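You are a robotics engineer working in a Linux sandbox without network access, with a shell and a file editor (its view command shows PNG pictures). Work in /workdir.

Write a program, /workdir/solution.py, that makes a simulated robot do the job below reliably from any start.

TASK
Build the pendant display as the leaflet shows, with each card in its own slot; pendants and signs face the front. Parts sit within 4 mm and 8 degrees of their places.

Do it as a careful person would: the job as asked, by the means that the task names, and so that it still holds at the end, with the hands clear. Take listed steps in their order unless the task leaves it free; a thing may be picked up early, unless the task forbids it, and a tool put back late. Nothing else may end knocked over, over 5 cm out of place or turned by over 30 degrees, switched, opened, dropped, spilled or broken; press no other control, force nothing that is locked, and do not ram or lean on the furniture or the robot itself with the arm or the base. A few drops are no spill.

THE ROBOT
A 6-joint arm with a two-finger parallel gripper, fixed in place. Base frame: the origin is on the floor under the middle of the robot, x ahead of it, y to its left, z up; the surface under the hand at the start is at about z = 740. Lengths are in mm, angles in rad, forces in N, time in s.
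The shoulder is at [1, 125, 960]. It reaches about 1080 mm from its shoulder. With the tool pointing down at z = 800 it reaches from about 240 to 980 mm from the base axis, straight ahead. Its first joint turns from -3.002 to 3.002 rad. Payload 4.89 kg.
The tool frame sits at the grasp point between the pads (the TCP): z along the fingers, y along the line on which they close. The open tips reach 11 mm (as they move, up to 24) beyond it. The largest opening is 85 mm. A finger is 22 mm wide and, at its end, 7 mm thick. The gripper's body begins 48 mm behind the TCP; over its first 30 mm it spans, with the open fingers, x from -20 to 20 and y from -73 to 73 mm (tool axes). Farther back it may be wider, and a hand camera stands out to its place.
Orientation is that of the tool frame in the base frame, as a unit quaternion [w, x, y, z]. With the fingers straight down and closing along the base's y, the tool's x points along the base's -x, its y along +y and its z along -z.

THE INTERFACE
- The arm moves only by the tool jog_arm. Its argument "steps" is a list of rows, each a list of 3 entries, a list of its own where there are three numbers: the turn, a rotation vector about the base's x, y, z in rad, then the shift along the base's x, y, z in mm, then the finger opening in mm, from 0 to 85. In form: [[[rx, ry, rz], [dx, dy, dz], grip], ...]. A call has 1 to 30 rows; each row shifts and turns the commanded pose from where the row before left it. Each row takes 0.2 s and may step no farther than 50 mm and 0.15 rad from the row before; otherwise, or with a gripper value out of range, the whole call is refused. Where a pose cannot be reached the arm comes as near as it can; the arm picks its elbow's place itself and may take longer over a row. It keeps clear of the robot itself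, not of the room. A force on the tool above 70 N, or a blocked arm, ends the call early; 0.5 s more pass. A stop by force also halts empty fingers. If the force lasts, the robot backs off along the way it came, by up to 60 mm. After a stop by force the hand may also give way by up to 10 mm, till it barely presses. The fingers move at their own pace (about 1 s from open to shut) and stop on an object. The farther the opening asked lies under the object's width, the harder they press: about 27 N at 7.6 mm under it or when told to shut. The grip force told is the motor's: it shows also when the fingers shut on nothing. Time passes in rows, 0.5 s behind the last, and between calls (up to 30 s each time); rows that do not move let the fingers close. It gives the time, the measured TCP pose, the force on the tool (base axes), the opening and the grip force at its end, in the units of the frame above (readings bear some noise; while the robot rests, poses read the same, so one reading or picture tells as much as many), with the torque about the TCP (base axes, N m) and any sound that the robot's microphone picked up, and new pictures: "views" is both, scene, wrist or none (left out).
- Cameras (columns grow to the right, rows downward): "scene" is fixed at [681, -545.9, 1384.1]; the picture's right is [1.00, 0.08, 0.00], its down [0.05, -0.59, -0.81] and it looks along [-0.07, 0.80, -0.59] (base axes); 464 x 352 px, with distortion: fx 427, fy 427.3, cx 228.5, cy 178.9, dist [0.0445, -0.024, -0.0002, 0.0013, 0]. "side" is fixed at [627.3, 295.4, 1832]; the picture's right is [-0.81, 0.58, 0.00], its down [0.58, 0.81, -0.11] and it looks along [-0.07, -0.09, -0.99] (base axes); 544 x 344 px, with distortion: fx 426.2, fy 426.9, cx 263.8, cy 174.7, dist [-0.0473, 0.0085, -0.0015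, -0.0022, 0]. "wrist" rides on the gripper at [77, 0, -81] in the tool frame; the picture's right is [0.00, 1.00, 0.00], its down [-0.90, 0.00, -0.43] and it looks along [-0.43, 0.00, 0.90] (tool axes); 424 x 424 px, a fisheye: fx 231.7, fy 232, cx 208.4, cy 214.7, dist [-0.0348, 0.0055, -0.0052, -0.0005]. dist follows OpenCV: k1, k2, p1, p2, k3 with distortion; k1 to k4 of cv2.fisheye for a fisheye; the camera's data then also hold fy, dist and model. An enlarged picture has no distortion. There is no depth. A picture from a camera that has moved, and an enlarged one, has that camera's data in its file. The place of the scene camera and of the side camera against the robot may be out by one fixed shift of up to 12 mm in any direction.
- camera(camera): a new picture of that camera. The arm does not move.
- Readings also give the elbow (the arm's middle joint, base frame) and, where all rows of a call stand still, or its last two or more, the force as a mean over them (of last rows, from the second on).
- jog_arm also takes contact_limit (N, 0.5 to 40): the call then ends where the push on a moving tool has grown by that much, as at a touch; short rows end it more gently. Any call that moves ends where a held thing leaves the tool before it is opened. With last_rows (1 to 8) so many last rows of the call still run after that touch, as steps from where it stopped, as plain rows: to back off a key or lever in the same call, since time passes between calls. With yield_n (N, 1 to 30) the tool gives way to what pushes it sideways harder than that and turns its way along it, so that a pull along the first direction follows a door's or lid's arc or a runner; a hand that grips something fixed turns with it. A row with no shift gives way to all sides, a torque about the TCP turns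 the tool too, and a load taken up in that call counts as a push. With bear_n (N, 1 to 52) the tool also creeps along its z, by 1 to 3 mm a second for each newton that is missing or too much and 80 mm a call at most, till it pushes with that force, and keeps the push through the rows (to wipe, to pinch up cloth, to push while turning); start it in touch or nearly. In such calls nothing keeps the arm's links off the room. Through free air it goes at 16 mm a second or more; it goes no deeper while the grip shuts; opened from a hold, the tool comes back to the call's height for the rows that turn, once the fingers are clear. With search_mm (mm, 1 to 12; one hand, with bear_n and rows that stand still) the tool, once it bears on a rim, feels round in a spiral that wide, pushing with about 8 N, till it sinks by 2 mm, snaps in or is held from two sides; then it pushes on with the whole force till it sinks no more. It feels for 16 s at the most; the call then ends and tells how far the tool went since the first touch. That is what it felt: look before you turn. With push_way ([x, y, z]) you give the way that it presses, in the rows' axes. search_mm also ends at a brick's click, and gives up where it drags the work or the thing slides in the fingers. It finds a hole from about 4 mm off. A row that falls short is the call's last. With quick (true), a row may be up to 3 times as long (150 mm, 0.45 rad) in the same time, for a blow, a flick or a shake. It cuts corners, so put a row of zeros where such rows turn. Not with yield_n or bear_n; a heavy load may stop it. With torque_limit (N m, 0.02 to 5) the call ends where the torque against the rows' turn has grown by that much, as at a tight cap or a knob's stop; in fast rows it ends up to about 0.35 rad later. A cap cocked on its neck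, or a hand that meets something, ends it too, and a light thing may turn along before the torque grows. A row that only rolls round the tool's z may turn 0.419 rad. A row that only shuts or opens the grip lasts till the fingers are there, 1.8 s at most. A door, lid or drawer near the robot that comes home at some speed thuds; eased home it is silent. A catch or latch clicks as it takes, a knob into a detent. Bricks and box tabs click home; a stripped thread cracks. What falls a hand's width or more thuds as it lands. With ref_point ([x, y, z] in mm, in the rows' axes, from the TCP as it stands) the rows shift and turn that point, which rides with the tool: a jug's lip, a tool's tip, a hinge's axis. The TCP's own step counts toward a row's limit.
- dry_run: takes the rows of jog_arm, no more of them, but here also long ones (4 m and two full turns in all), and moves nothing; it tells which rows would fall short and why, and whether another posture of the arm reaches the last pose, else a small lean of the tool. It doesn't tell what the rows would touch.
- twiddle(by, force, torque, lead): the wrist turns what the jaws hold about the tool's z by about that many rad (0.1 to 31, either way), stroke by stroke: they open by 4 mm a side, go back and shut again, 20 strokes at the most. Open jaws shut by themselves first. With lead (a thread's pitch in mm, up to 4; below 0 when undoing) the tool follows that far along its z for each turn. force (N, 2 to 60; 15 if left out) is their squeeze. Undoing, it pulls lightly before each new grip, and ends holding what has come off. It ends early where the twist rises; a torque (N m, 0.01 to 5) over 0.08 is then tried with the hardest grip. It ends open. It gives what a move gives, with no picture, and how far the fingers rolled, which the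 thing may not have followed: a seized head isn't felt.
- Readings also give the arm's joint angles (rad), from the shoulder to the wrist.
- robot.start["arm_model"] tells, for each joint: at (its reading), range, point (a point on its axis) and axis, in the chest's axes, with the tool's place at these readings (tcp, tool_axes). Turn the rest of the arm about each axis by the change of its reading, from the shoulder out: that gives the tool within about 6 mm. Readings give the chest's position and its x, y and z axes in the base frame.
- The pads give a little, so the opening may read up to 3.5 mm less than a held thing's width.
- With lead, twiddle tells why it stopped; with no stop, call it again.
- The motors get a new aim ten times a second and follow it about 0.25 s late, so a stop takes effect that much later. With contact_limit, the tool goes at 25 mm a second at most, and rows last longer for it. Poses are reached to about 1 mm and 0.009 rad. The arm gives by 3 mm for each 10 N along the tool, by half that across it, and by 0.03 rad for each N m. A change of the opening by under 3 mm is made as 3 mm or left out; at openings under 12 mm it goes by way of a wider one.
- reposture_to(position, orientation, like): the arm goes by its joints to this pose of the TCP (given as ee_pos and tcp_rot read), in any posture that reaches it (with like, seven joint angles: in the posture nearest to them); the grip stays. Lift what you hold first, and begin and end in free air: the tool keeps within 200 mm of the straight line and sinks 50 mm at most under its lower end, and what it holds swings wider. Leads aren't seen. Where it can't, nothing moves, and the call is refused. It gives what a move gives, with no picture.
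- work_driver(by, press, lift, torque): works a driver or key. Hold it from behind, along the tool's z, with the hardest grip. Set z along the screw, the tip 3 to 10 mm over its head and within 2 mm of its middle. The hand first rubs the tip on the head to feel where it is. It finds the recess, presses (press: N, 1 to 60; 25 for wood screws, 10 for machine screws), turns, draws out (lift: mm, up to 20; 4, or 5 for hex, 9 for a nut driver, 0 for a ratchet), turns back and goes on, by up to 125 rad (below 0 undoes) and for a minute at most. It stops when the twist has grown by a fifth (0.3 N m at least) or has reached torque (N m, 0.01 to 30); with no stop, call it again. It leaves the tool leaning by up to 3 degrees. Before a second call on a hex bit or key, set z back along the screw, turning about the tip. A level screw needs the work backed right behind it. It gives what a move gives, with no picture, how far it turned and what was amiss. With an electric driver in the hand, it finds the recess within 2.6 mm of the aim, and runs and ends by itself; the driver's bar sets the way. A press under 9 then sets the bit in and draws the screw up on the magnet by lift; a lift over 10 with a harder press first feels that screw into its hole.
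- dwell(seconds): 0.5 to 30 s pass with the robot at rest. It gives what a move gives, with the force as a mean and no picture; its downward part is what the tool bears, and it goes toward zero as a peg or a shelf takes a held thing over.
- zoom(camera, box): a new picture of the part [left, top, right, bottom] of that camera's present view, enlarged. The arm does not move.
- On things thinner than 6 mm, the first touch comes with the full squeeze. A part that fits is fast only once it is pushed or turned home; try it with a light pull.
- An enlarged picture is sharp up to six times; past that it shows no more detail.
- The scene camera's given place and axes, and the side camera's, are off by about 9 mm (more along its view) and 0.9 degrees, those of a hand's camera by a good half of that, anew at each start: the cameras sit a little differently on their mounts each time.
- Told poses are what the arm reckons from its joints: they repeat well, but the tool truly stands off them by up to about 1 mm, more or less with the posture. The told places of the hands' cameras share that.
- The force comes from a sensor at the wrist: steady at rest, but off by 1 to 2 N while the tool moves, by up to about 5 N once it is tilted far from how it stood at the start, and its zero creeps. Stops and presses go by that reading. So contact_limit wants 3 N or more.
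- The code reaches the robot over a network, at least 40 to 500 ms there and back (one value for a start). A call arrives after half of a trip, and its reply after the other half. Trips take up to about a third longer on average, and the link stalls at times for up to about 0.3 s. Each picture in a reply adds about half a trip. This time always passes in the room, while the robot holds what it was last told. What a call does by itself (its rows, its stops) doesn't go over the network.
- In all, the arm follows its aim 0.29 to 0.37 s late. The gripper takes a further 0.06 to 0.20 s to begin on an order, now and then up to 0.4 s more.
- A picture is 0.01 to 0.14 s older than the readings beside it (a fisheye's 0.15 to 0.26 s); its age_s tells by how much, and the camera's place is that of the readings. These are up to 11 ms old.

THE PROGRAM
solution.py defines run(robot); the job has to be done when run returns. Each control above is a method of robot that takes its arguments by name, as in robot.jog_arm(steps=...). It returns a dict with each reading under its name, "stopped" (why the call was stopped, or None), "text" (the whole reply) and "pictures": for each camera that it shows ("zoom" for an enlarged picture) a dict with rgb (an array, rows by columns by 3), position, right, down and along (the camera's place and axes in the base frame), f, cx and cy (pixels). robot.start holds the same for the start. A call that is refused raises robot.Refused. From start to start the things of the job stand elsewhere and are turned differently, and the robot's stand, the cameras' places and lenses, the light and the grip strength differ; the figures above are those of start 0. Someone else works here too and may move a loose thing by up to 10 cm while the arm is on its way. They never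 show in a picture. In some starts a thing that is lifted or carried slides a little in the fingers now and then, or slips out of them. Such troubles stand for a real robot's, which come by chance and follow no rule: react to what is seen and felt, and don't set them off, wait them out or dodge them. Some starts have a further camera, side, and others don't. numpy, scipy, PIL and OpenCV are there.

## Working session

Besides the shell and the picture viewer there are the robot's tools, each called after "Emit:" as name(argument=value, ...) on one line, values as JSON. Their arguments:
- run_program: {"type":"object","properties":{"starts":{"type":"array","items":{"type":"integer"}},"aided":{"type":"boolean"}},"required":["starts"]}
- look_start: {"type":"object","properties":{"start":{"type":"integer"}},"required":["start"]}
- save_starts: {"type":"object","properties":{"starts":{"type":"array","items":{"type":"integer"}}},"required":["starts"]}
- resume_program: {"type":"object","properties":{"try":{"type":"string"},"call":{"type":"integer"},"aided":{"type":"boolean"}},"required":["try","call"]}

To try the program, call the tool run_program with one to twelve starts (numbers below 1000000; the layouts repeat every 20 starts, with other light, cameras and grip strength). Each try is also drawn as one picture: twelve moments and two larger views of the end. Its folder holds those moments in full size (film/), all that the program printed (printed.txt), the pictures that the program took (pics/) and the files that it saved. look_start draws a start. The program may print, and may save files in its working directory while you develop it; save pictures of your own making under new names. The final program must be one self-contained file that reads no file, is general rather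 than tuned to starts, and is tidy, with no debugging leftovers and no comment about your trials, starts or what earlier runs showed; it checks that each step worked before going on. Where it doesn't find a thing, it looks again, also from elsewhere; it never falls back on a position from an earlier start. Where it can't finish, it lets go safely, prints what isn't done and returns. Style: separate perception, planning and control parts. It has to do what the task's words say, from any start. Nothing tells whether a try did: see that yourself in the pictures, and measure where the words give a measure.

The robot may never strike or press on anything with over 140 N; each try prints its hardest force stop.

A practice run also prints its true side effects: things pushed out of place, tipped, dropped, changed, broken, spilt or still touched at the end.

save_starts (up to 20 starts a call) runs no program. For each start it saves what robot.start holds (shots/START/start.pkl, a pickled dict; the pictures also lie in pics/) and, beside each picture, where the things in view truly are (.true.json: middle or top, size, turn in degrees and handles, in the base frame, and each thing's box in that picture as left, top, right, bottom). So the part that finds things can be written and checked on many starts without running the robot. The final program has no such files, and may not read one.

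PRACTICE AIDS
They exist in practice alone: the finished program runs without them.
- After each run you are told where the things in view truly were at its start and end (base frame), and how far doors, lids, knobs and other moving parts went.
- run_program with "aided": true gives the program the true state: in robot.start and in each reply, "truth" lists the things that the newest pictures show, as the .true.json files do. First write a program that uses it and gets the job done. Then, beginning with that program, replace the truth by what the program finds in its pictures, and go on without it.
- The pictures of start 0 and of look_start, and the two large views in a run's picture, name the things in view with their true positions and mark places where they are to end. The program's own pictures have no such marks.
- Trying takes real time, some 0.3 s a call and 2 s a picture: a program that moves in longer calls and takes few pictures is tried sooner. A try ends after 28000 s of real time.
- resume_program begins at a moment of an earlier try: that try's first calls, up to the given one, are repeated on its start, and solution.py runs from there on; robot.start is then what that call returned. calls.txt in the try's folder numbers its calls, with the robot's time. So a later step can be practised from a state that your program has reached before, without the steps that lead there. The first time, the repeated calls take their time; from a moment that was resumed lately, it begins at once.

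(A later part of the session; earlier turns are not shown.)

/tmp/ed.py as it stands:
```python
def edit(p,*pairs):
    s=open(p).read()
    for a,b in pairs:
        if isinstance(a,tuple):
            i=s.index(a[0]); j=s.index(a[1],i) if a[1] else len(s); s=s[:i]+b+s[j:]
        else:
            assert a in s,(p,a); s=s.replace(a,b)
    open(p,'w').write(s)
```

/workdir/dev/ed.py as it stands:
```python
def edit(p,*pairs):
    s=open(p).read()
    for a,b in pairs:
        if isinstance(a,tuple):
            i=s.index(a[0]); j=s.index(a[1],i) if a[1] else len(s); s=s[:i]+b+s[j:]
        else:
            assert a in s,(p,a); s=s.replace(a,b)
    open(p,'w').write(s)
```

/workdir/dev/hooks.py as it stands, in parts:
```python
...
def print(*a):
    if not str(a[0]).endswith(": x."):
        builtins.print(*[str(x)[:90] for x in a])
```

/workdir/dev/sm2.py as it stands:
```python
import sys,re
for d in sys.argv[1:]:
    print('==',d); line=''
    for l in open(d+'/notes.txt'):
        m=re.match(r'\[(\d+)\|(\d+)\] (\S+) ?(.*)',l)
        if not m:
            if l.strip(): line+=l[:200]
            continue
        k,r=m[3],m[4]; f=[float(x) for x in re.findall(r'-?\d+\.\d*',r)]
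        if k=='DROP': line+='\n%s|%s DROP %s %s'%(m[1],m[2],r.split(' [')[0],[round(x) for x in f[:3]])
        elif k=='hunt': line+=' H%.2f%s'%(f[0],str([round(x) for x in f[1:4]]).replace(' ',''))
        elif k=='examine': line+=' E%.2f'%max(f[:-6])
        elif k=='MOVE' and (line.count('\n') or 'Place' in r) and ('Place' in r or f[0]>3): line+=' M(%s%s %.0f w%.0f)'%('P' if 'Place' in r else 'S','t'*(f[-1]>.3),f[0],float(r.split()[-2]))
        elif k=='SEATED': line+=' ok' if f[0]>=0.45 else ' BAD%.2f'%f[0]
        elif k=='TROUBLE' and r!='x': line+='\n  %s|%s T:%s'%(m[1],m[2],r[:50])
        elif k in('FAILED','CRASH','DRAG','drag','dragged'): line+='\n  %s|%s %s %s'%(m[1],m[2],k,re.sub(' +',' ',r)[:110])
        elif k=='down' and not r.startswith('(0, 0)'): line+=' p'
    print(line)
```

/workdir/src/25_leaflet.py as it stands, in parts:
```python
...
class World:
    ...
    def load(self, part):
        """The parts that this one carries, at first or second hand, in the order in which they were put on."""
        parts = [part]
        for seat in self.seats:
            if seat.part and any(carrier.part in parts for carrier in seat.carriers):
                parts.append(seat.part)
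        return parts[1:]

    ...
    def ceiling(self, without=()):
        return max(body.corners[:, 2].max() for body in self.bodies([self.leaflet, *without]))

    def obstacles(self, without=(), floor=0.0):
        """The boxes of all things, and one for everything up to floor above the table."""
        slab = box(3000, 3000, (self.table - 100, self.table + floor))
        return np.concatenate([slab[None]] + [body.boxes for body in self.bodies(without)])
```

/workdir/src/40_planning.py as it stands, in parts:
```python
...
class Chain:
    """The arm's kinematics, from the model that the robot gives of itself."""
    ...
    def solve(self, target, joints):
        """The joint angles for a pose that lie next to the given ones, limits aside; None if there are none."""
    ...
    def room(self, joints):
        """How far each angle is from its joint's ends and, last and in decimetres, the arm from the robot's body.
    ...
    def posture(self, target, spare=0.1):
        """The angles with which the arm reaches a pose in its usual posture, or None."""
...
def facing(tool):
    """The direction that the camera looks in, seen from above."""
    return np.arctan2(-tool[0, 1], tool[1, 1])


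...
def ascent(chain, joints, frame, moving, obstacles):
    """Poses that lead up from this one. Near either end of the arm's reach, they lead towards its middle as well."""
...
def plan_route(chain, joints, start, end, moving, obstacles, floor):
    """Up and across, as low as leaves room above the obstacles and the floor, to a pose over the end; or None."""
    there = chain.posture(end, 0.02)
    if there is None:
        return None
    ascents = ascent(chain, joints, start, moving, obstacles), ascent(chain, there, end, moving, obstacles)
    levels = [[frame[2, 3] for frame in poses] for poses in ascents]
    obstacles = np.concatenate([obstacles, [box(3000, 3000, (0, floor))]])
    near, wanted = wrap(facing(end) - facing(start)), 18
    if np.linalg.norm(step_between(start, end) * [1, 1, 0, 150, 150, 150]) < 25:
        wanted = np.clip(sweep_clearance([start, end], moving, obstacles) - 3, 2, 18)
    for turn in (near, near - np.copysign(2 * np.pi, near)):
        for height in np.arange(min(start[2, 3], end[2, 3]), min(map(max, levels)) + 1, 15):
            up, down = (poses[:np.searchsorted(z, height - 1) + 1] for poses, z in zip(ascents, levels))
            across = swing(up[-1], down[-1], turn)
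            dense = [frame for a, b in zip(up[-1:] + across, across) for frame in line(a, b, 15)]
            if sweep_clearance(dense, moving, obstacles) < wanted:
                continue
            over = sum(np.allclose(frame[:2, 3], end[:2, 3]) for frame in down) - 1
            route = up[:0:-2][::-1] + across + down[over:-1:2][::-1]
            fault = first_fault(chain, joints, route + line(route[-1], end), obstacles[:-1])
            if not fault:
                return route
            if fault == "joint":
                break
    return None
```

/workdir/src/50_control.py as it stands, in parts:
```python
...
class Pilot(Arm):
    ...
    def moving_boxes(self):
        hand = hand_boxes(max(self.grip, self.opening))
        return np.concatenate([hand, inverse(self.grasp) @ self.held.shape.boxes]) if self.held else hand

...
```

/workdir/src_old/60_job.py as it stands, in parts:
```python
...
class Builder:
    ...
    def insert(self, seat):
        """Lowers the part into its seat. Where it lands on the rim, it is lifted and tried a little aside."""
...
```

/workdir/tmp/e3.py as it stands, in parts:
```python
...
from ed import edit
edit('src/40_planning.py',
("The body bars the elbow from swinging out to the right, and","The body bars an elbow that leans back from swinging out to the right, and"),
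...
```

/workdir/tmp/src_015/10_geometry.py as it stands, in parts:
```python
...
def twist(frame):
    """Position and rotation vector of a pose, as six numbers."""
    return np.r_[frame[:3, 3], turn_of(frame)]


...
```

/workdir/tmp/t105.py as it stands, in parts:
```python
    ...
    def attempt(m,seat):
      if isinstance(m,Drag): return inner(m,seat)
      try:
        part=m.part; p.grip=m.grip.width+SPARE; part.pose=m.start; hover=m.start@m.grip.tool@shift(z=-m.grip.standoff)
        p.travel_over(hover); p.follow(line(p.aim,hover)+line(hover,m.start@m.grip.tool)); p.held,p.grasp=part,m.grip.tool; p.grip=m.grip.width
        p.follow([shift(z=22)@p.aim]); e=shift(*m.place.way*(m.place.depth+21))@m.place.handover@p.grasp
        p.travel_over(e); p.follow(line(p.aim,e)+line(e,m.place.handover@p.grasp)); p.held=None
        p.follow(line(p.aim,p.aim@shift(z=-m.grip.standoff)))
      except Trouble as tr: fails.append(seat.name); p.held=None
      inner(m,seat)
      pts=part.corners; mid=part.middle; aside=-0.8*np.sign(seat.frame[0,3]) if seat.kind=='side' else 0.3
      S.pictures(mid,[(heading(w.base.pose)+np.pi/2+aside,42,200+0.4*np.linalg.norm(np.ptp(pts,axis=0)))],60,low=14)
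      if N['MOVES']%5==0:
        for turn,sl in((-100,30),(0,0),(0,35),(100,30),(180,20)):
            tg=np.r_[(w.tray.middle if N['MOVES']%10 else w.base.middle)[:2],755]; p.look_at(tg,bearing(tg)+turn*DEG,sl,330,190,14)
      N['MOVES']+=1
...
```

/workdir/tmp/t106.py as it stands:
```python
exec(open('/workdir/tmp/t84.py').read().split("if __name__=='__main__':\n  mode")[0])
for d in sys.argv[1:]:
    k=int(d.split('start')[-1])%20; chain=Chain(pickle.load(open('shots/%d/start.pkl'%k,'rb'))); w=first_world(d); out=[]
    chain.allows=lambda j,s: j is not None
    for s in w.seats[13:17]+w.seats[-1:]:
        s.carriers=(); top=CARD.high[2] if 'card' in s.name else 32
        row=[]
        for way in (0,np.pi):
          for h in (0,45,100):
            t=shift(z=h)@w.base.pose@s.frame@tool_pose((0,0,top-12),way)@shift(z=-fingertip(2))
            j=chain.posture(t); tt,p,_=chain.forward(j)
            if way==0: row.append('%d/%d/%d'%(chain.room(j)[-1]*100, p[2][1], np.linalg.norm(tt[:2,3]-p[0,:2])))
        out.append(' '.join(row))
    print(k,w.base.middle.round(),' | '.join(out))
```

```bash
cd /workdir; cat src/20_models.py
```

```text
# ======================================================================
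# Models. A part's origin is the middle of its underside, x runs along
# its long side, y towards its back and z up.
# ======================================================================

def loop(corners):
    corners = [np.array(c, float) for c in corners]
    return list(zip(corners, corners[1:] + corners[:1]))


def rim(x, y, z, at=(0, 0)):
    """The outline of a level rectangle with these half sizes."""
    return loop([(at[0] + a * x, at[1] + b * y, z) for a, b in ((-1, -1), (1, -1), (1, 1), (-1, 1))])


def circle(radius, at, corners=10):
    return [(at[0] + radius * np.cos(a), at[1] + radius * np.sin(a)) for a in np.arange(corners) * 2 * np.pi / corners]


def plate(outline, half):
    """The edges of an upright plate with this outline in x and z."""
    faces = [edge for y in (-half, half) for edge in loop([(x, y, z) for x, z in outline])]
    return faces + [((x, -half, z), (x, half, z)) for x, z in outline]


def rounded_plate(x, half, height, radius):
    """The edges of an upright rectangular plate with rounded corners."""
    cut = 0.3 * radius
    right = [(x - radius, 0), (x - cut, cut), (x, radius), (x, height - radius), (x - cut, height - cut),
             (x - radius, height)]
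    outline = right + [(-a, b) for a, b in reversed(right)]
    return plate(outline, half)[:24] + [((a, -half, b), (a, half, b)) for a, b in outline[1::3]]


def spots(xs, ys, z):
    return np.array([(x, y, z) for x in np.atleast_1d(xs) for y in np.atleast_1d(ys)], float)


def face_spots(xs, heights, y):
    return spots(xs, heights, y)[:, [0, 2, 1]]


class Shape:
    """A part's solid boxes, and the points along its edges that pictures are searched for.

    rods are round bars, seen by their flanks; sunk edges lie in a recess of the top;
    marks are spots on the lettering, which tells the part's front and top from its other faces.
    """

    def __init__(self, boxes, edges, spacing, rods=(), sunk=(), marks=None):
        self.boxes, self.marks = np.array(boxes), marks
        self.corners = corners_of(self.boxes).reshape(-1, 3)
        self.low, self.high = self.corners.min(0), self.corners.max(0)
        self.middle, self.half = (self.low + self.high) / 2, (self.high - self.low) / 2
        lines = [(a, b, 0.0, 0.0) for a, b in edges]
        lines += [(a, b, side * radius, 0.0) for a, b, radius in rods for side in (-1, 1)]
        lines += [(a, b, 0.0, BOARD - a[2]) for a, b in sunk]
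        rows = []
        for a, b, radius, depth in lines:
            a, b = np.array(a, float), np.array(b, float)
            length = np.linalg.norm(b - a)
            count = max(round(length / spacing), min(round(length / 1.2), 3), 1)
            rows += [np.r_[a + (b - a) * (i + 0.5) / count, (b - a) / length, radius, depth] for i in range(count)]
        rows = np.array(rows).reshape(-1, 8)
        self.points, self.tangents, self.radii, self.depths = rows[:, :3], rows[:, 3:6], rows[:, 6], rows[:, 7]


def figure(y, *outlines):
    """Outlines in x and z that stand out this far from the middle of a card."""
    return Shape(CARD.boxes, [edge for outline in outlines for edge in loop([(x, y, z) for x, z in outline])], 2.5)


TABLE_HEIGHT = 740.0                                    # roughly; it is measured at each start
BOARD = 18.0                                            # thickness of base, tray, rack and rails
GROOVE, NAME_SLOT, SOCKET = 10.0, 10.0, 14.0             # depths: for the sides, the nameplate, all other slots
GROOVE_X, GROOVE_Y, NAME_SLOT_Y = 130.0, 15.0, -68.0
STEPS = ((-46.0, 24.0), (-10.0, 46.0), (26.0, 68.0))    # a side's pegs: place along it, height of the step
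PEG = 12.5
FORK_X, FORK_FLOOR, FORK_TOP = 54.0, 110.0, 132.0
NOTCH = 8.0                                             # the header's notches sit astride the forks' floors
SLOT_X = (-90.0, -30.0, 30.0, 90.0)
RACK_SLOTS = [(x, y) for y in (-62.0, -10.0, 42.0, 94.0) for x in (-72.0, 0.0, 72.0)]
TRAY_SLOTS, LONG_SLOT_Y = ((-76.0, -52.0), (76.0, -52.0)), -103.0

BASE = Shape([box(145, 85, (0, BOARD))],
             rim(145, 85, BOARD) + rim(145, 85, 0) + rim(51.55, 2.2, BOARD, (0, NAME_SLOT_Y))[1::2], 5,
             sunk=[e for x in (-GROOVE_X, GROOVE_X) for e in rim(6.3, 62.3, BOARD - 1.3, (x, GROOVE_Y))]
             + rim(50.3, 1.8, BOARD - 1.3, (0, NAME_SLOT_Y)))
SIDE = Shape([box(62, 6, (0, 24)), box((-26, 62), 6, (0, 46)), box((10, 62), 6, (0, 68)), box((46, 62), 6, (0, 110)),
              box((46, 51.7), 6, (0, 132)), box((56.3, 62), 6, (0, 132))],
             plate([(-62, 0), (-62, 24), (-26, 24), (-26, 46), (10, 46), (10, 68), (46, 68), (46, 132), (50.4, 132),
                    (51.7, 130.5), (51.7, 110), (56.3, 110), (56.3, 130.5), (57.6, 132), (62, 132), (62, 0)], 6), 3,
             rods=[((x, 0, z + 1), (x, 0, z + 9), 2.5) for x, z in STEPS])
RAIL_SLOTS = [edge for x in SLOT_X for edge in rim(22.3, 1.4, BOARD - 1.6, (x, 0))]
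RAIL = Shape([box(140, 12, (0, BOARD))],
             plate([(-140, 0), (-140, BOARD), (140, BOARD), (140, 0)], 12)
             + [e for x in (-120, 120) for e in loop([(x, -12, 0), (x, -12, BOARD), (x, 12, BOARD), (x, 12, 0)])]
             + [e for x in (-GROOVE_X, GROOVE_X) for e in loop([(*p, BOARD) for p in circle(3.2, (x, 0))])], 4,
             sunk=RAIL_SLOTS)
SLOTS = Shape(RAIL.boxes, (), 4, sunk=RAIL_SLOTS)
HEADER = Shape([box(142, 2, (0, 58))], rounded_plate(142, 2, 58, 3), 4, marks=face_spots(np.arange(-90, 90, 3), 41, -2))
NAMEPLATE = Shape([box(50, 1.5, (0, 32))], plate([(-50, 0), (-50, 32), (50, 32), (50, 0)], 1.5), 2.5,
                  marks=face_spots(np.linspace(-32, 32, 15), (22.5, 26.5, 30), -1.5))
CARD = Shape([box(22, 1, (0, 62))], rounded_plate(22, 1, 62, 2.5), 3)
PENDANTS = {"ring": figure(-2.6, circle(13, (0, 33), 18), circle(8, (0, 33), 14)),
            "round": figure(-4.1, circle(13, (0, 33), 18), circle(11, (0, 33), 16)),
            "diamond": figure(-2.8, [(0, 48), (12, 33), (0, 18), (-12, 33)]),
            "bar": figure(-2.3, [(-5, 47.5), (5, 47.5), (5, 18.5), (-5, 18.5)])}
BAIL = figure(-2.5, circle(2.6, (0, 48.7), 20))
TRAY = Shape([box(155, 122, (0, BOARD))], rim(155, 122, BOARD) + rim(155, 122, 0), 6,
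             sunk=[e for slot in TRAY_SLOTS for e in rim(62.3, 6.3, BOARD - 1.3, slot)]
             + rim(142.5, 2.3, BOARD - 1.3, (0, LONG_SLOT_Y)))
RACK = Shape([box(110, 132, (0, BOARD))], rim(110, 132, BOARD) + rim(110, 132, 0), 5,
             sunk=[e for slot in RACK_SLOTS for e in rim(22.3, 1.4, BOARD - 1.6, slot)])
LEAFLET = Shape([box(213, (0, 60), (0, 304))], loop([(-213, 0, 0), (213, 0, 0), (213, 0, 304), (-213, 0, 304)]), 8)
PLATES = (CARD, NAMEPLATE, HEADER)
LEAFLET_LEAN = spin(x=-31 * DEG)
FLIPS = [spin(*np.pi * axis) for axis in np.eye(4)[:, :3]]  # the turns that leave a box's outline as it is

CAMERA_IN_TOOL = pose((77, 0, -82), (0, -25.4 * DEG, 0)) @ spin(z=np.pi / 2)
POINTING_DOWN = spin(y=np.pi)


def fingertip(opening):
    """How far the fingertips reach beyond the tool's origin."""
    return np.sqrt(57.5 ** 2 - (opening / 2 - 5.5) ** 2) - 33.2


def finger_boxes(opening):
    """Both fingers with their linkages, in the tool's frame."""
    half, tip = opening / 2, fingertip(opening)
    crank = 0.8 * (1 - opening / 85) - 0.12
    pivot, knuckle = (half + 7.7, tip - 44.5), (half + 27, tip - 50.5)
    elbow = (33 + 32 * np.cos(crank), -84 + 32 * np.sin(crank))
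    finger = np.array([box(11, (half, half + 7), (tip - 38, tip)),
                       box(11, (half + 6, half + 12), (tip - 38, tip - 11)),
                       bar((half + 7, tip - 42), (half + 29, tip - 49), 11, 5.5),
                       bar(np.add(knuckle, (-2, 3)), np.add(elbow, (2, -3)), 13, 6.5),
                       bar(np.add(pivot, (0, 5)), (13, -78), 19.5, 6.5),
                       bar(elbow, (30, -84), 13, 8)])
    return np.concatenate([finger, spin(z=np.pi) @ finger])


def hand_boxes(opening):
    """The whole hand with its camera, in the tool's frame."""
    return np.concatenate([finger_boxes(opening), [box(20, 32, (-78, -48)), box(40, 44, (-150, -76)),
                                                   box((30, 120), 22, (-125, -70)), box((-66, -30), 30, (-150, -88)),
                                                   box(48, 48, (-300, -140))]])


class Body:
    """A thing in the room, with its pose as far as it is known; likely is a pose that tells its way round."""

    def __init__(self, name, shape, frame=None):
        self.name, self.shape, self.pose, self.likely = name, shape, frame, frame

    @property
    def boxes(self):
        return self.pose @ self.shape.boxes

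    @property
    def corners(self):
        return apply(self.pose, self.shape.corners)

    @property
    def middle(self):
        return apply(self.pose, self.shape.middle)

    def at(self, frame):
        return Body(self.name, self.shape, frame)

    def turned(self, turn):
        """Its pose after a turn about its own middle."""
        return self.pose @ shift(*self.shape.middle) @ turn @ shift(*-self.shape.middle)

    @property
    def slope(self):
        """How far its front and back are from lying level."""
        return np.arccos(min(abs(self.pose[2, 1]), 1))

    @property
    def flattened(self):
        """Its pose after the least turn about its middle that lays its front and back level."""
        axis = unit(np.cross(self.pose[:3, 1], UP)) * np.copysign(1, self.pose[2, 1])
        return self.turned(spin(*self.slope * axis @ self.pose[:3, :3]))

    def distance_to(self, frame):
        """How far the corner that is farthest from its place in that pose would have to go."""
        return np.linalg.norm(self.corners - apply(frame, self.shape.corners), axis=1).max()


def stood(shape, turn):
    """The pose of a part that is turned like this, with its middle over the origin and its lowest point there."""
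    frame = turn @ shift(*-shape.middle)
    return shift(z=-apply(frame, shape.corners)[:, 2].min()) @ frame


def joined(bodies, origin):
    """Bodies that move as one, about this origin."""
    shape = Shape(inverse(origin) @ boxes_of(bodies), (), 1)
    frames = [inverse(origin) @ body.pose for body in bodies]
    shape.middle = np.zeros(3)
    shape.points = np.concatenate([apply(frame, b.shape.points) for frame, b in zip(frames, bodies)])
    shape.tangents = np.concatenate([b.shape.tangents @ frame[:3, :3].T for frame, b in zip(frames, bodies)])
    shape.radii = np.concatenate([body.shape.radii for body in bodies])
    shape.depths = np.concatenate([body.shape.depths for body in bodies])
    return Body(bodies[0].name, shape, origin)


def boxes_of(bodies):
    return np.concatenate([body.boxes for body in bodies])
```

```bash
cd /workdir; sed -e 's/except Trouble as tr: fails.append(seat.name); p.held=None/except Trouble as tr: fails.append(seat.name); print("FAIL",seat.name,p.held and p.held.name,p.j.round(2),twist(p.aim).round(2),twist(hover).round(2),tag(m),twist(m.start).round(2)); pickle.dump((p.j,p.aim,hover,p.grip,w.obstacles([p.held],25),w.ceiling(),w.table,p.moving_boxes(),locals().get("e")),open("tmp\/fail12.pkl","wb")); p.held=None/' tmp/t105.py > tmp/t106.py; python3 tmp/t106.py runs/019_start32 runs/025_start52 runs/024_start52 runs/023_start12 runs/019_start33 runs/024_start53
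```

```text
12 ................... {'look': 8} {'look': 47, 'MOVES': 19, 'DETOUR': 2} fails ['top rail'] [] rows 2090 worst 0.60 13s
12  head:td(w4 0>0) card:rd(w2 0>0) card:rd(w2 0>0) card:rd(w2 0>0) card:rd(w2 0>0) card:rd(w {'look': 8} {'look': 85, 'MOVES': 37, 'DETOUR': 4} fails ['left side', 'middle rail'] [] rows 5021 worst 0.60 80s
12 ................... {'look': 8} {'look': 47, 'MOVES': 19, 'DETOUR': 2} fails ['top rail'] [] rows 2087 worst 0.60 12s
12  card:rd(w2 0>0) card:rd(w2 0>0) card:rd(w2 0>0) card:rd(w2 0>0) card:rd(w2 0>0) card:rd(w {'look': 8} {'look': 74, 'MOVES': 31, 'DETOUR': 4} fails ['left side', 'top rail'] [] rows 4152 worst 0.60 99s
13  rail:t(w24 0>0)................... {'look': 8} {'look': 48, 'MOVES': 20} fails [] [] rows 2266 worst 0.37 12s
13  rail:t(w24 0>0)................... {'look': 8} {'look': 48, 'MOVES': 20} fails [] [] rows 2314 worst 0.36 12s
```

```bash
cd /workdir; python3 - <<'E'
s=open('tmp/t105.py').read()
old="except Trouble as tr: fails.append(seat.name); p.held=None"
assert old in s
s=s.replace(old,"""except Trouble as tr:
        fails.append(seat.name); print('FAIL',seat.name,p.held and p.held.name,p.j.round(2),twist(p.aim).round(2),twist(hover).round(2),tag(m),twist(m.start).round(2))
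        pickle.dump(dict(j=p.j,aim=p.aim,hover=hover,obst=w.obstacles([p.held],25),ceil=w.ceiling(),table=w.table,mov=p.moving_boxes(),e=locals().get('e')),open('tmp/fail12.pkl','wb')); p.held=None""")
open('tmp/t106.py','w').write(s)
E
python3 tmp/t106.py runs/019_start32; python3 dev/sm2.py runs/019_start32 runs/024_start52 | cut -c1-500
```

```text
12 ................... {'look': 8} {'look': 47, 'MOVES': 19, 'DETOUR': 2} fails ['top rail'] [] rows 2090 worst 0.60 16s
== runs/019_start32
 ok ok ok ok
  145|62 T:there is no free way for the arm ok ok ok ok ok p p p ok ok ok ok p p p ok ok ok ok ok ok ok ok ok ok ok ok ok ok ok ok ok ok ok ok
== runs/024_start52
 ok ok ok ok
  136|56 T:there is no free way for the arm ok ok ok ok ok ok p p p ok ok ok ok ok p p p ok ok ok
  436|143 T:the part slipped out of the fingers H1.79[517,386,755] E0.60 M(P 20 w32)
  466|155 T:the nameplate is not between the fingers E0.55 M(P 24 w32)
  488|161 T:the nameplate is not between the fingers E0.57 M(P 26 w32)
  505|167 T:the nameplate is not where it was E0.43 H2.45[524,368,759] E0.92
  534|181 DRAG nameplate -9.654302659534896 [523.602 368.678 785.796 1.194 2.906 -0. ] [-56.871 56.264 0. ]
  539|181 drag [-0.3 -0.2 2.8] [-0.024 0.611 0.31 0. 0.001 0.006]
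  540|181 dragged [ 0.2 -0.4 0. ] [79.521 1.533 1.31 0. 0.001 0.004] E0.22 H2.27[501,393,751] E0.89
  564|193 FAILED nameplate there is no room to grip the nameplate ok ok ok ok ok ok ok ok ok ok ok ok ok
  572|197 FAILED nameplate there is no room to grip the nameplate ok ok ok ok ok ok ok ok ok ok ok ok ok
  580|201 FAILED nameplate there is no room to grip the nameplate ok ok ok ok ok ok ok ok ok ok ok ok ok
```

```bash
cd /workdir; cat > tmp/t107.py <<'E'
exec(open('/workdir/tmp/t84.py').read().split("if __name__=='__main__':\n  mode")[0])
np.set_printoptions(precision=2,suppress=True,linewidth=160)
D=pickle.load(open('tmp/fail12.pkl','rb')); chain=Chain(pickle.load(open('shots/12/start.pkl','rb')))
print('j',D['j'],'aim',twist(D['aim']),'hover',twist(D['hover']),'e',twist(D['e']) if D['e'] is not None else None,'ceil',D['ceil'],len(D['mov']))
print('range',chain.range.T, chain.points[0])
for g in ('hover','e'):
    if D[g] is not None:
        j=chain.posture(D[g],0.02); print(g,j, None if j is None else chain.room(j))
        if j is not None:
            a=ascent(chain,j,D[g],D['mov'],D['obst']); print([f[:3,3].round().tolist() for f in a])
E
python3 tmp/t107.py; grep -n "top rail" runs/019_start32/notes.txt | head; grep -n "no free" -B8 -A12 runs/019_start32/notes.txt | cut -c1-250 | head -60
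```

```text
j [ 0.99  0.17  1.81  1.98  1.57 -2.94] aim [239.5  519.92 980.24  -2.9   -1.21  -0.  ] hover [265.37 594.69 844.93  -2.9   -1.21  -0.  ] e [588.79 296.27 878.67   2.93   1.14  -0.  ] ceil 880.2362718990615 18
range [[-2.97 -1.66  0.03 -1.15 -2.97 -3.05]
 [ 2.97  1.95  2.86  4.76  2.97  3.05]] [ 60.1   0.  960. ]
hover [ 1.02  0.51  1.73  2.24  1.57 -2.91] [1.94 1.45 1.13 2.52 1.4  0.15 0.76]
[[265.0, 595.0, 845.0], [265.0, 595.0, 860.0], [265.0, 595.0, 875.0], [265.0, 595.0, 890.0], [265.0, 595.0, 905.0], [265.0, 595.0, 920.0], [265.0, 595.0, 935.0], [265.0, 595.0, 950.0], [265.0, 595.0, 965.0], [265.0, 595.0, 980.0], [265.0, 595.0, 995.0], [265.0, 595.0, 1010.0], [265.0, 595.0, 1025.0], [265.0, 595.0, 1040.0], [265.0, 595.0, 1055.0], [265.0, 595.0, 1070.0], [265.0, 595.0, 1085.0], [265.0, 595.0, 1100.0], [265.0, 595.0, 1115.0], [265.0, 595.0, 1130.0], [265.0, 595.0, 1145.0], [265.0, 595.0, 1160.0], [265.0, 595.0, 1175.0], [265.0, 595.0, 1190.0], [265.0, 595.0, 1205.0], [260.0, 581.0, 1205.0], [260.0, 581.0, 1220.0], [256.0, 566.0, 1220.0], [251.0, 552.0, 1220.0], [251.0, 552.0, 1235.0], [246.0, 538.0, 1235.0], [241.0, 524.0, 1235.0], [236.0, 510.0, 1235.0], [236.0, 510.0, 1250.0], [231.0, 495.0, 1250.0], [226.0, 481.0, 1250.0], [221.0, 467.0, 1250.0], [221.0, 467.0, 1265.0]]
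e [0.29 0.42 1.77 2.19 1.57 2.69] [2.68 1.54 1.09 2.57 1.4  0.37 0.76]
[[589.0, 296.0, 879.0], [589.0, 296.0, 894.0], [589.0, 296.0, 909.0], [589.0, 296.0, 924.0], [589.0, 296.0, 939.0], [589.0, 296.0, 954.0], [589.0, 296.0, 969.0], [589.0, 296.0, 984.0], [589.0, 296.0, 999.0], [589.0, 296.0, 1014.0], [589.0, 296.0, 1029.0], [589.0, 296.0, 1044.0], [589.0, 296.0, 1059.0], [589.0, 296.0, 1074.0], [589.0, 296.0, 1089.0], [589.0, 296.0, 1104.0], [589.0, 296.0, 1119.0], [589.0, 296.0, 1134.0], [589.0, 296.0, 1149.0], [589.0, 296.0, 1164.0], [589.0, 296.0, 1179.0], [589.0, 296.0, 1194.0], [589.0, 296.0, 1209.0], [589.0, 296.0, 1224.0], [589.0, 296.0, 1239.0], [576.0, 289.0, 1239.0], [563.0, 282.0, 1239.0], [563.0, 282.0, 1254.0], [550.0, 274.0, 1254.0], [536.0, 267.0, 1254.0], [523.0, 260.0, 1254.0], [523.0, 260.0, 1269.0]]
104:[133|58] MOVE top rail rail 0.0 Seat [ 0. 41. 76.  0.  0.  0.] [-0.     0.    28.931  0.     3.142  0.   ] 24.0 0.0
124:[164|69] SEATED top rail 0.91 [-0.238 -0.041  0.154  0.004  0.003  0.001]
102-[133|58] rival 0.93
103-[133|58] SEATED middle rail 0.93 [ 0.28  -0.118  0.268  0.005  0.     0.001]
104-[133|58] MOVE top rail rail 0.0 Seat [ 0. 41. 76.  0.  0.  0.] [-0.     0.    28.931  0.     3.142  0.   ] 24.0 0.0
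105-[138|60] pick rail [-1.335 -0.592  0.363 -0.    -0.    -0.007]
106-[141|62] pick rail [ 0.076  0.155 -0.068  0.    -0.001  0.001]
107-[143|62] grip 24.0 [ 0.2 -0.2 -0.1]
108-[144|62] DETOUR
109-[145|62] DETOUR
110:[145|62] TROUBLE there is no free way for the arm
111-[151|64] base 0.63 [ 0.244 -0.067 -0.531 -0.     0.    -0.   ]
112-[151|64] base 0.62 [ 0.003 -0.003 -0.071 -0.     0.    -0.   ]
113-[155|66] base 0.73 [-0.421  0.003  1.036  0.     0.     0.001]
114-[155|66] held 0.65 [ 0.167  0.075  0.407  0.    -0.001 -0.   ]
115-[155|66] held 0.66 [ 0.202  0.081  1.107  0.     0.006 -0.   ]
116-[155|66] miss 0.18 [-0.058 -0.176 71.036  0.004 -0.001  0.   ]
117-[158|68] base 0.76 [ 0.308 -0.207  0.107  0.     0.     0.001]
118-[158|68] held 0.93 [-0.18  -0.034 -0.261  0.    -0.001  0.   ]
119-[158|68] miss 0.41 [-0.098 -0.25   2.015  0.004 -0.001 -0.001]
120-[160|68] STOP stopped in row 21: the force on the tool changed by as muc [ 0.3 -0.2  1.2]
121-[160|68] down (0, 0) True [-0.021  0.059  0.115  0.004  0.001 -0.001] 0.1 [ 0.3 -0.2  1.2]
122-[164|69] base 0.85 [-0.219 -0.025 -0.798  0.     0.    -0.002]
```

```bash
cd /workdir; cat >> tmp/t107.py <<'E'
ff=first_fault
def first_fault(chain,joints,poses,obstacles):
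    r=ff(chain,joints,poses,obstacles); j=joints; js=[]
    for f in poses:
        j=chain.solve(f,j)
        if j is None: break
        js.append(j)
    js=np.array(js); print('fault',r,len(poses),len(js),'z',poses[len(poses)//2][2,3],js.min(0),js.max(0), js[-1]); return r
print(plan_route(chain,D['j'],D['aim'],D['e'],D['mov'],D['obst'],D['table']+25) is not None, facing(D['aim']),facing(D['e']))
E
python3 tmp/t107.py | tail -n +7
```

```text
[[589.0, 296.0, 879.0], [589.0, 296.0, 894.0], [589.0, 296.0, 909.0], [589.0, 296.0, 924.0], [589.0, 296.0, 939.0], [589.0, 296.0, 954.0], [589.0, 296.0, 969.0], [589.0, 296.0, 984.0], [589.0, 296.0, 999.0], [589.0, 296.0, 1014.0], [589.0, 296.0, 1029.0], [589.0, 296.0, 1044.0], [589.0, 296.0, 1059.0], [589.0, 296.0, 1074.0], [589.0, 296.0, 1089.0], [589.0, 296.0, 1104.0], [589.0, 296.0, 1119.0], [589.0, 296.0, 1134.0], [589.0, 296.0, 1149.0], [589.0, 296.0, 1164.0], [589.0, 296.0, 1179.0], [589.0, 296.0, 1194.0], [589.0, 296.0, 1209.0], [589.0, 296.0, 1224.0], [589.0, 296.0, 1239.0], [576.0, 289.0, 1239.0], [563.0, 282.0, 1239.0], [563.0, 282.0, 1254.0], [550.0, 274.0, 1254.0], [536.0, 267.0, 1254.0], [523.0, 260.0, 1254.0], [523.0, 260.0, 1269.0]]
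fault joint 16 16 z 950.7850828496549 [ 0.29  0.15  1.7   1.99  1.57 -3.6 ] [ 0.98  0.41  1.87  2.19  1.57 -2.95] [ 0.29  0.41  1.78  2.19  1.57 -3.6 ]
fault joint 69 69 z 958.055653192976 [ 0.29  0.15  1.7   1.98  1.57 -9.88] [ 0.99  0.41  1.87  2.19  1.57 -2.94] [ 0.29  0.41  1.78  2.19  1.57 -9.88]
False -2.3521190296541357 -2.3973558640120367
```

```bash
cd /workdir; python3 - <<'E'
import sys; sys.path.insert(0,'dev')
from ed import edit
edit('src/40_planning.py',("for turn in (near, near - np.copysign(2 * np.pi, near)):","for turn in sorted(near + 2 * np.pi * np.arange(-1, 2), key=abs):"))
E
head -12 dev/lv.py; python3 tmp/t105.py runs/019_start32 runs/024_start52 runs/017_* runs/018_*
```

```text
# usage: lv.py rundir "indices" cols scale [o]  (o: overlay the bodies as logged with the NEXT picture, p: as logged with this one)
exec(open('/workdir/dev/load.py').read())
def load(d):
    L=pickle.load(open(d+'/log.pkl','rb'))
    for e in L: e['rgb']=cv2.imdecode(e['rgb'],1)
    return L
def bodies(e): return [Body(n,globals()[s],p) for n,s,p in e['bodies']]
def vw(e): return View(e,e['mount'],e['opening'])
if __name__=='__main__' and len(sys.argv)>4:
    L=load(sys.argv[1]); idx=[i for i in eval(sys.argv[2]) if i<len(L)]; k=float(sys.argv[4]); ims=[]
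    for i in idx:
        if len(sys.argv)>5:
12 ................... {'look': 8} {'look': 47, 'MOVES': 19} fails [] [] rows 2131 worst 0.60 13s
12 ................... {'look': 8} {'look': 47, 'MOVES': 19} fails [] [] rows 2128 worst 0.60 13s
0 .... rail:Sd(w24 10>10).............. {'look': 8} {'look': 47, 'MOVES': 19} fails [] [] rows 2014 worst 0.38 17s
8 ................... {'look': 8} {'look': 47, 'MOVES': 19} fails [] [] rows 2171 worst 0.18 13s
14  rail:t(w24 0>0)................... {'look': 8} {'look': 48, 'MOVES': 20} fails [] [] rows 2176 worst 0.22 13s
16 ................... {'look': 8} {'look': 47, 'MOVES': 19} fails [] [] rows 2165 worst 0.17 13s
18 ................... {'look': 8} {'look': 47, 'MOVES': 19} fails [] [] rows 2123 worst 0.55 11s
19 ................... {'look': 8} {'look': 47, 'MOVES': 19} fails [] [] rows 2590 worst 0.16 13s
1 ................... {'look': 8} {'look': 47, 'MOVES': 19} fails [] [] rows 2152 worst 0.11 12s
2 ................... {'look': 8} {'look': 47, 'MOVES': 19} fails [] [] rows 2106 worst 0.40 11s
3 ................... {'look': 8} {'look': 47, 'MOVES': 19} fails [] [] rows 2167 worst 0.18 11s
4 ................... {'look': 8} {'look': 47, 'MOVES': 19} fails [] [] rows 2214 worst 0.07 12s
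5 ................... {'look': 8} {'look': 47, 'MOVES': 19} fails [] [] rows 2832 worst 0.16 13s
6 ................... {'look': 8} {'look': 47, 'MOVES': 19} fails [] [] rows 2073 worst 0.55 13s
7 ................... {'look': 8} {'look': 47, 'MOVES': 19} fails [] [] rows 2117 worst 0.61 13s
9 ................... {'look': 8} {'look': 47, 'MOVES': 19, 'DETOUR': 2} fails [] [] rows 2309 worst 0.09 23s
```

```bash
cd /workdir; cat src/55_survey.py
```

```text
# ======================================================================
# Perception: where to look, at the start and whenever something is amiss
# ======================================================================

class Surveyor:
    """Keeps the world up to date, moving the camera as needed."""

    CLEAR = 0.67    # a part with less support than this may truly be somewhere else

    def __init__(self, pilot, world, scene_picture):
        self.pilot, self.world = pilot, world
        origin, sight = np.array(scene_picture["position"]), np.array(scene_picture["along"])
        self.centre = origin + sight * (TABLE_HEIGHT - origin[2]) / sight[2]

    def pictures(self, target, looks, floor, points=None, low=0):
        """One picture, enlarged if points are given, for each (direction, slant, distance) within reach."""
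        return [self.pilot.photo() if points is None else self.pilot.close_up(points)
                for look in looks if self.pilot.look_at(target, *look, floor, low)]

    # ---- finding everything

    def survey(self):
        """Finds all things. Where one is missing, it looks again from other places."""
        for turn in (0.0, 0.45, -0.45):
            self.world.forget()
            try:
                return self.survey_from(turn)
            except Trouble as trouble:
                print(f"Looking again: {trouble}.")
        raise Trouble("not all parts could be found")

    def survey_from(self, turn):
        pilot, world = self.pilot, self.world
        outward = bearing(self.centre)
        sideways = np.array([-np.sin(outward), np.cos(outward), 0])
        wide = [view for offset in (300, 0, -300)
                for view in self.pictures(self.centre + offset * sideways, [(outward + turn, 25, 470)], 280)]
        if not wide:
            raise Trouble("the table is out of reach")
        self.find_boards(wide, world.boards)
        base = world.base
        looks = [(bearing(base.middle) + turn + side * DEG, slant, 370) for side, slant in ((-95, 12), (95, 20), (0, 42))]
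        close = self.pictures(base.middle, looks, 190, base.corners)
        wide.append(pilot.photo())
        if len(close) < 2:
            raise Trouble("the base is out of reach")
        pilot.mount = calibrate(close, base)
        note("mount", twist(pilot.mount), [round(support([v], base, ()), 2) for v in close])  # dev
        if support(close, base, ()) < 0.5:
            raise Trouble("the base is not to be seen")
        world.table = base.pose[2, 3]
        for view in wide:
            view.mount = pilot.mount
        top = self.find_boards(wide, [world.tray, world.rack])
        world.leaflet.pose = top.find(LEAFLET_CLUES, world.table, FULL_TURN)[0][1] @ LEAFLET_LEAN
        wide += self.pictures(world.tray.middle, [(bearing(world.tray.middle) + turn, 10, 360)], 190)
        self.read_tray(wide)
        rails = find_rails(wide + close, TopView(wide, self.centre, 600), world.bodies(), world.table, 3)
        if len(rails) < 3:
            raise Trouble("a rail is missing")
        world.parts += rails
        self.read_rack(wide)
        self.calibrate_closely(close)
        for rail in rails:
            note("rail pattern", pattern(wide, rail, world.bodies()))  # dev
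            if (rail.pose[2, 2] < 0.99 or pattern(wide, rail, world.bodies()) < 0.05) and not self.examine(rail):
                raise Trouble("a rail is missing")

    def find_boards(self, views, boards):
        top = TopView(views, self.centre, 600)
        for board in boards:
            board.pose = top.find(BOARD_CLUES[board.name], self.world.table, HALF_TURN)[0][1]
        return top

    def read_board(self, views, board, contents, reach, play):
        """Finds which way round a board stands, by the parts (name, shape, pose on it) that it should hold.

        The board may be off by reach, and each part on it by play.
        """
        def parts_at(frame):
            return [Body(name, shape, frame @ place) for name, shape, place in contents]

        scene, fits = self.world.bodies([board]), []
        for frame in (board.pose, board.pose @ spin(z=np.pi)):
            group = joined([board.at(frame)] + parts_at(frame), frame)
            search(views, group, scene, resting(group, reach, 0, 0, 0.06), 3.5)
            guess = board.at(group.pose)
            locate(views, guess, scene + parts_at(guess.pose), 5)
            parts = parts_at(guess.pose)
            fits.append((np.mean([locate(views, part, [guess] + parts, play) for part in parts]), guess.pose, parts))
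        fit, board.pose, parts = max(fits, key=lambda fit: fit[0])
        note(board.name, [round(fit[0], 2) for fit in fits])  # dev
        if fit < 0.45:
            raise Trouble(f"the {board.name} does not hold its parts")
        self.world.parts += parts
        return parts

    def read_tray(self, views):
        sides = [("side", SIDE, shift(*slot, BOARD - SOCKET)) for slot in TRAY_SLOTS]
        header = "header", HEADER, level((0, LONG_SLOT_Y, BOARD - SOCKET), np.pi)
        self.read_board(views, self.world.tray, sides + [header], 30, 4)

    def read_rack(self, views):
        rack = self.world.rack
        contents = [("card", CARD, shift(*slot, BOARD - SOCKET)) for slot in RACK_SLOTS]
        contents.append(("nameplate", NAMEPLATE, shift(0, -110.5, 17)))
        *cards, _ = parts = self.read_board(views, rack, contents, 7, 0)
        fronts = []
        for side in (0, 0.25, -0.25):
            fronts += self.pictures(apply(rack.pose, (0, 16, 35)), [(heading(rack.pose) + np.pi / 2 + side, 38, 330)],
                                    60, apply(rack.pose, spots((-105, 105), (-120, 110), 50)))
            self.fit_board(fronts, rack, 5)
            for part in parts:
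                locate(fronts, part, self.world.bodies())
            if fronts and name_cards(fronts, cards, views[1].table_colour) == 0:
                return
        if not fronts:
            raise Trouble("the cards can't be seen from their front")

    def calibrate_closely(self, views):
        """Looks at one spot of the base from as near as the work is done, from all sides."""
        pilot, world, base = self.pilot, self.world, self.world.base
        others = boxes_of(world.bodies([base]))
        x = max((-1, 1), key=lambda x: clearance(base.pose @ box((60 * x, 145 * x), 85, (20, 150))[None], others, 200))
        spot = apply(base.pose, (95 * x, -45, BOARD))
        for turn in np.arange(4) * np.pi / 2:
            if pilot.visit([tool_pose(spot + z * UP, heading(base.pose) + turn) for z in (75, 100, 130)], 25):
                views.append(pilot.close_up(spot + CORNERS * (60, 60, 0)))
        pilot.mount = adjust_mount(views, pilot.mount, base, world.bodies())
        note("mount", twist(pilot.mount), [round(support([v], base, world.bodies()), 2) for v in views])  # dev
        for body in world.bodies([base]):
            body.pose = shift(z=base.pose[2, 3] - world.table) @ body.pose
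        world.table = base.pose[2, 3]

    # ---- measuring from where the hand is

    def fit_board(self, views, board, reach, least=0.5):
        """Fits a board within reach of its place and takes what is on it along. Gives its support, if over least."""
        world = self.world
        riders = world.riders(board, [self.pilot.held])
        members = [board] + [part for part in riders if reach > 20 or part in world.built and part.shape not in PLATES]
        group, scene = joined(members, board.pose), world.bodies(members + riders * (reach > 20))
        for spread, turn, cell in ((reach, 0.6, 5.0),) * (reach > 20) + ((min(reach, 6), 0.04, 1.0),) * (reach > 0):
            search(views, group, scene, resting(group, spread, 0, 0, turn), cell)
        refine(views, {group: resting(group, 2.0, 0.4, 1e-5, 0.02)}, scene)
        fit, move = support(views, group, scene), group.pose @ inverse(board.pose)
        note(board.name, round(fit, 2), twist(inverse(board.pose) @ group.pose))  # dev
        if fit <= least:
            return 0.0
        for body in [board] + riders:
            body.pose = move @ body.pose
        return fit

    def fit_loose(self, part, reach):
        """Fits a part that is about to be gripped, and tells whether it is there.

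        The hand sees a standing plate edge-on, so its place along its length is taken from the board that holds it.
        """
        world = self.world
        board, slot = world.holder(part), world.slot_of(part)
        guess, scene = part.at(part.pose), world.bodies([part])
        if not board:
            found = locate(self.pilot.look(part.corners), guess, scene, reach * (part.shape is not CARD)) > 0.45
            part.pose = guess.pose if found else part.pose
            return found
        views = self.pilot.look(np.r_[part.corners, part.middle + CORNERS * (45, 45, 30)])
        found = self.fit_board(views, board, reach)
        if slot:
            part.pose = slot.pose
            return found > 0
        guess.pose = part.pose
        search(views, guess, scene, np.array([0, reach / 2, 0, 0, 0, 0]), 1.0)
        refine(views, {guess: np.minimum(freedom_of(part), (0.2, 2, 0.3, 1, 1, 1))}, scene)
        if support(views, guess, scene) < 0.45:
            return found > 0 and world.in_slot(part)
        part.pose = guess.pose
        return True

    def fit_held(self, views, grasp, regular):
        """Finds how the held part sits in the fingers: as they took it by that grasp, unless it has clearly slid."""
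        def fit(drop, spans, freedom):
            group = joined([part], pads)
            group.pose = pads @ shift(z=drop)
            search(views, group, scene, np.array(spans), 1.2)
            refine(views, {group: freedom}, scene)
            note("held", round(support(views, group, scene), 2), twist(inverse(pads) @ group.pose))  # dev
            return support(views, group, scene), group.pose

        pilot, part = self.pilot, self.pilot.held
        part.pose = pilot.tool @ inverse(grasp)
        pads, scene = pilot.tool @ shift(z=fingertip(pilot.opening) - 4), self.world.bodies([part])
        tight, loose = (1, 0.4, 1, 0.004, 0.008, 0.004), (1.5, 0.4, 1.5, 0.004, 0.03, 0.004)
        found, frame = fit(0, np.zeros(6), SLACK[part.shape]) if regular else fit(0, (3, 0, 3, 0, 0, 0), tight)
        if found < 0.8 and not (regular and part.shape in (CARD, NAMEPLATE)):
            better, slid = fit(6, (4, 0, 13, 0, 0.1 if regular else 0.2, 0), loose)
            frame = slid if better > found + (0.02 if part.shape is RAIL else 0.2) else frame
        part.pose = frame @ inverse(pads) @ part.pose
        pilot.grasp = inverse(part.pose) @ pilot.tool

    # ---- checking, and looking again

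    def inspect(self, seats):
        """Looks at filled seats from the display's front, and empties those whose part is not right."""
        world = self.world
        points = np.concatenate([seat.part.at(seat.pose).corners for seat in seats])
        middle = (points.min(0) + points.max(0)) / 2
        aside = -0.8 * np.sign(seats[0].frame[0, 3]) if seats[0].kind == "side" else 0.3
        look = heading(world.base.pose) + np.pi / 2 + aside, 42, 200 + 0.4 * np.linalg.norm(np.ptp(points, axis=0))
        views = self.pictures(middle, [look], 60, np.r_[points, middle + CORNERS * (55, 55, 10)], low=14)
        self.fit_board(views, world.base, 3)
        for seat, part in [(seat, seat.part) for seat in seats]:
            part.pose = part.likely = seat.pose
            fit = fit_seated(views, part, world.bodies())
            note("SEATED", seat.name, round(fit, 2), twist(inverse(seat.pose) @ part.pose))  # dev
            if fit < 0.45 or part.shape is not SIDE and pattern(views, part, world.bodies()) < 0 or not seat.takes(part):
                seat.part, part.pose = None, seat.pose if fit < 0.45 else part.pose
                self.seek(part, [seat.pose])
                for orphan in world.orphans():
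                    self.seek(orphan)

    def seek(self, part, hints=()):
        """Makes sure of where a part is: where it is thought to be, or else wherever it can be found."""
        fit = self.examine(part)
        if fit < self.CLEAR:
            self.find_again(part, hints, fit)

    def examine(self, part):
        """Looks closely at a part from both sides and finds which way round it is. Gives its support, if it is there."""
        world = self.world
        across = part.pose[:3, 1 if part.slope > 45 * DEG else 2]
        looks = [(bearing(across) + turn + 0.35, 38, 230 + 0.5 * part.shape.half.max()) for turn in (0, np.pi)]
        views = self.pictures(part.middle, looks, 100, np.r_[part.corners, part.middle + CORNERS * 45], low=14)
        if len(views) < 2:
            views += self.pictures(part.middle, [(bearing(part.middle), 10, 300)], 100, part.corners, low=14)
        if world.holder(part):
            self.fit_board(views, world.holder(part), 3)
        scene = world.bodies([part])
        fit, guess = fit_fallen(views, part, scene, world.laid_down(part))
        note("examine", part.name, [round(fit, 2)], twist(inverse(part.pose) @ guess.pose))  # dev
        if fit < (0.62 if part.shape is RAIL else 0.55) or not orient(views, guess, scene, part.likely):
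            return 0.0
        world.put(part, guess.pose, fit >= self.CLEAR)
        return fit

    def refit(self, views):
        """Brings the boards and the loose rails up to date, in case they have been moved."""
        world = self.world
        for board in world.boards:
            if sum(view.shows(view.project(board.middle)) for view in views) > 1:
                fit = self.fit_board(views, board, 6)
                if fit < 0.65:
                    self.fit_board(views, board, 110, max(fit, 0.5))
        for rail in world.loose:
            near = [view for view in views if np.linalg.norm(view.camera[:3, 3] - rail.middle) < 430]
            if rail.shape is RAIL and rail is not self.pilot.held and len(near) > 1:
                guess = rail.at(rail.pose)
                if locate(near, guess, world.bodies([rail]), 14) > max(0.62, support(near, rail, world.bodies()) + 0.1):
                    rail.pose = guess.pose

    def look_round(self, target, turns, span=0.0):
        """Whole pictures of a place from several sides, and, if a span is given, enlarged ones of that much round it."""
        target, whole, enlarged = np.r_[target[:2], self.world.table + 15], [], []
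        for turn, slant in turns:
            if self.pilot.look_at(target, bearing(target) + turn * DEG, slant, 330, 190, 14):
                whole.append(self.pilot.photo())
                if span:
                    enlarged.append(self.pilot.close_up(target + 20 * UP + CORNERS * (span, span, 20)))
                    enlarged[-1].borrow_table_colour(whole[-1])
        self.refit(whole)
        return whole, enlarged

    def find_again(self, part, hints=(), fit=0.0):
        """Finds a part that is not where it should be, looking from ever more sides. hints are likely poses.

        fit is its support where it is thought to be. A doubtful find stands if a round of looks brings no better one.
        """
        last, views = part.at(part.likely if part.pose is None else part.pose), []
        best, tried = (fit, last.pose), []
        for spread, turns in ((60, ((-100, 30), (0, 0), (0, 35), (100, 30))), (90, ((-50, 40), (50, 40), (180, 20))),
                              (140, ((-140, 35), (140, 35), (20, 10)))):
            part.pose = None
            whole, enlarged = self.look_round(last.middle, turns, 1.3 * spread * (part.shape.half.max() < 100))
            views = views[-2:] + whole
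            for pictures, reach in ((enlarged, 0.7 * spread), (views, spread), (views, 0)):
                if len(pictures) < 2:
                    continue
                part.pose = None
                if reach:
                    guesses = Hunt(pictures, last, self.world.bodies(), self.world.table, reach).run(hints)
                guess = next((g for g in guesses if all(g.distance_to(frame) > 10 for frame in tried)), guesses[0])
                part.pose, part.likely = guess.pose, last.pose
                fit = self.examine(part)
                if fit >= self.CLEAR:
                    return
                best = max(best, (fit, part.pose), key=lambda pair: pair[0])
                tried += map(guess.turned, FLIPS)
            if best[0]:
                return self.world.put(part, best[1], False)
        part.pose = None
```

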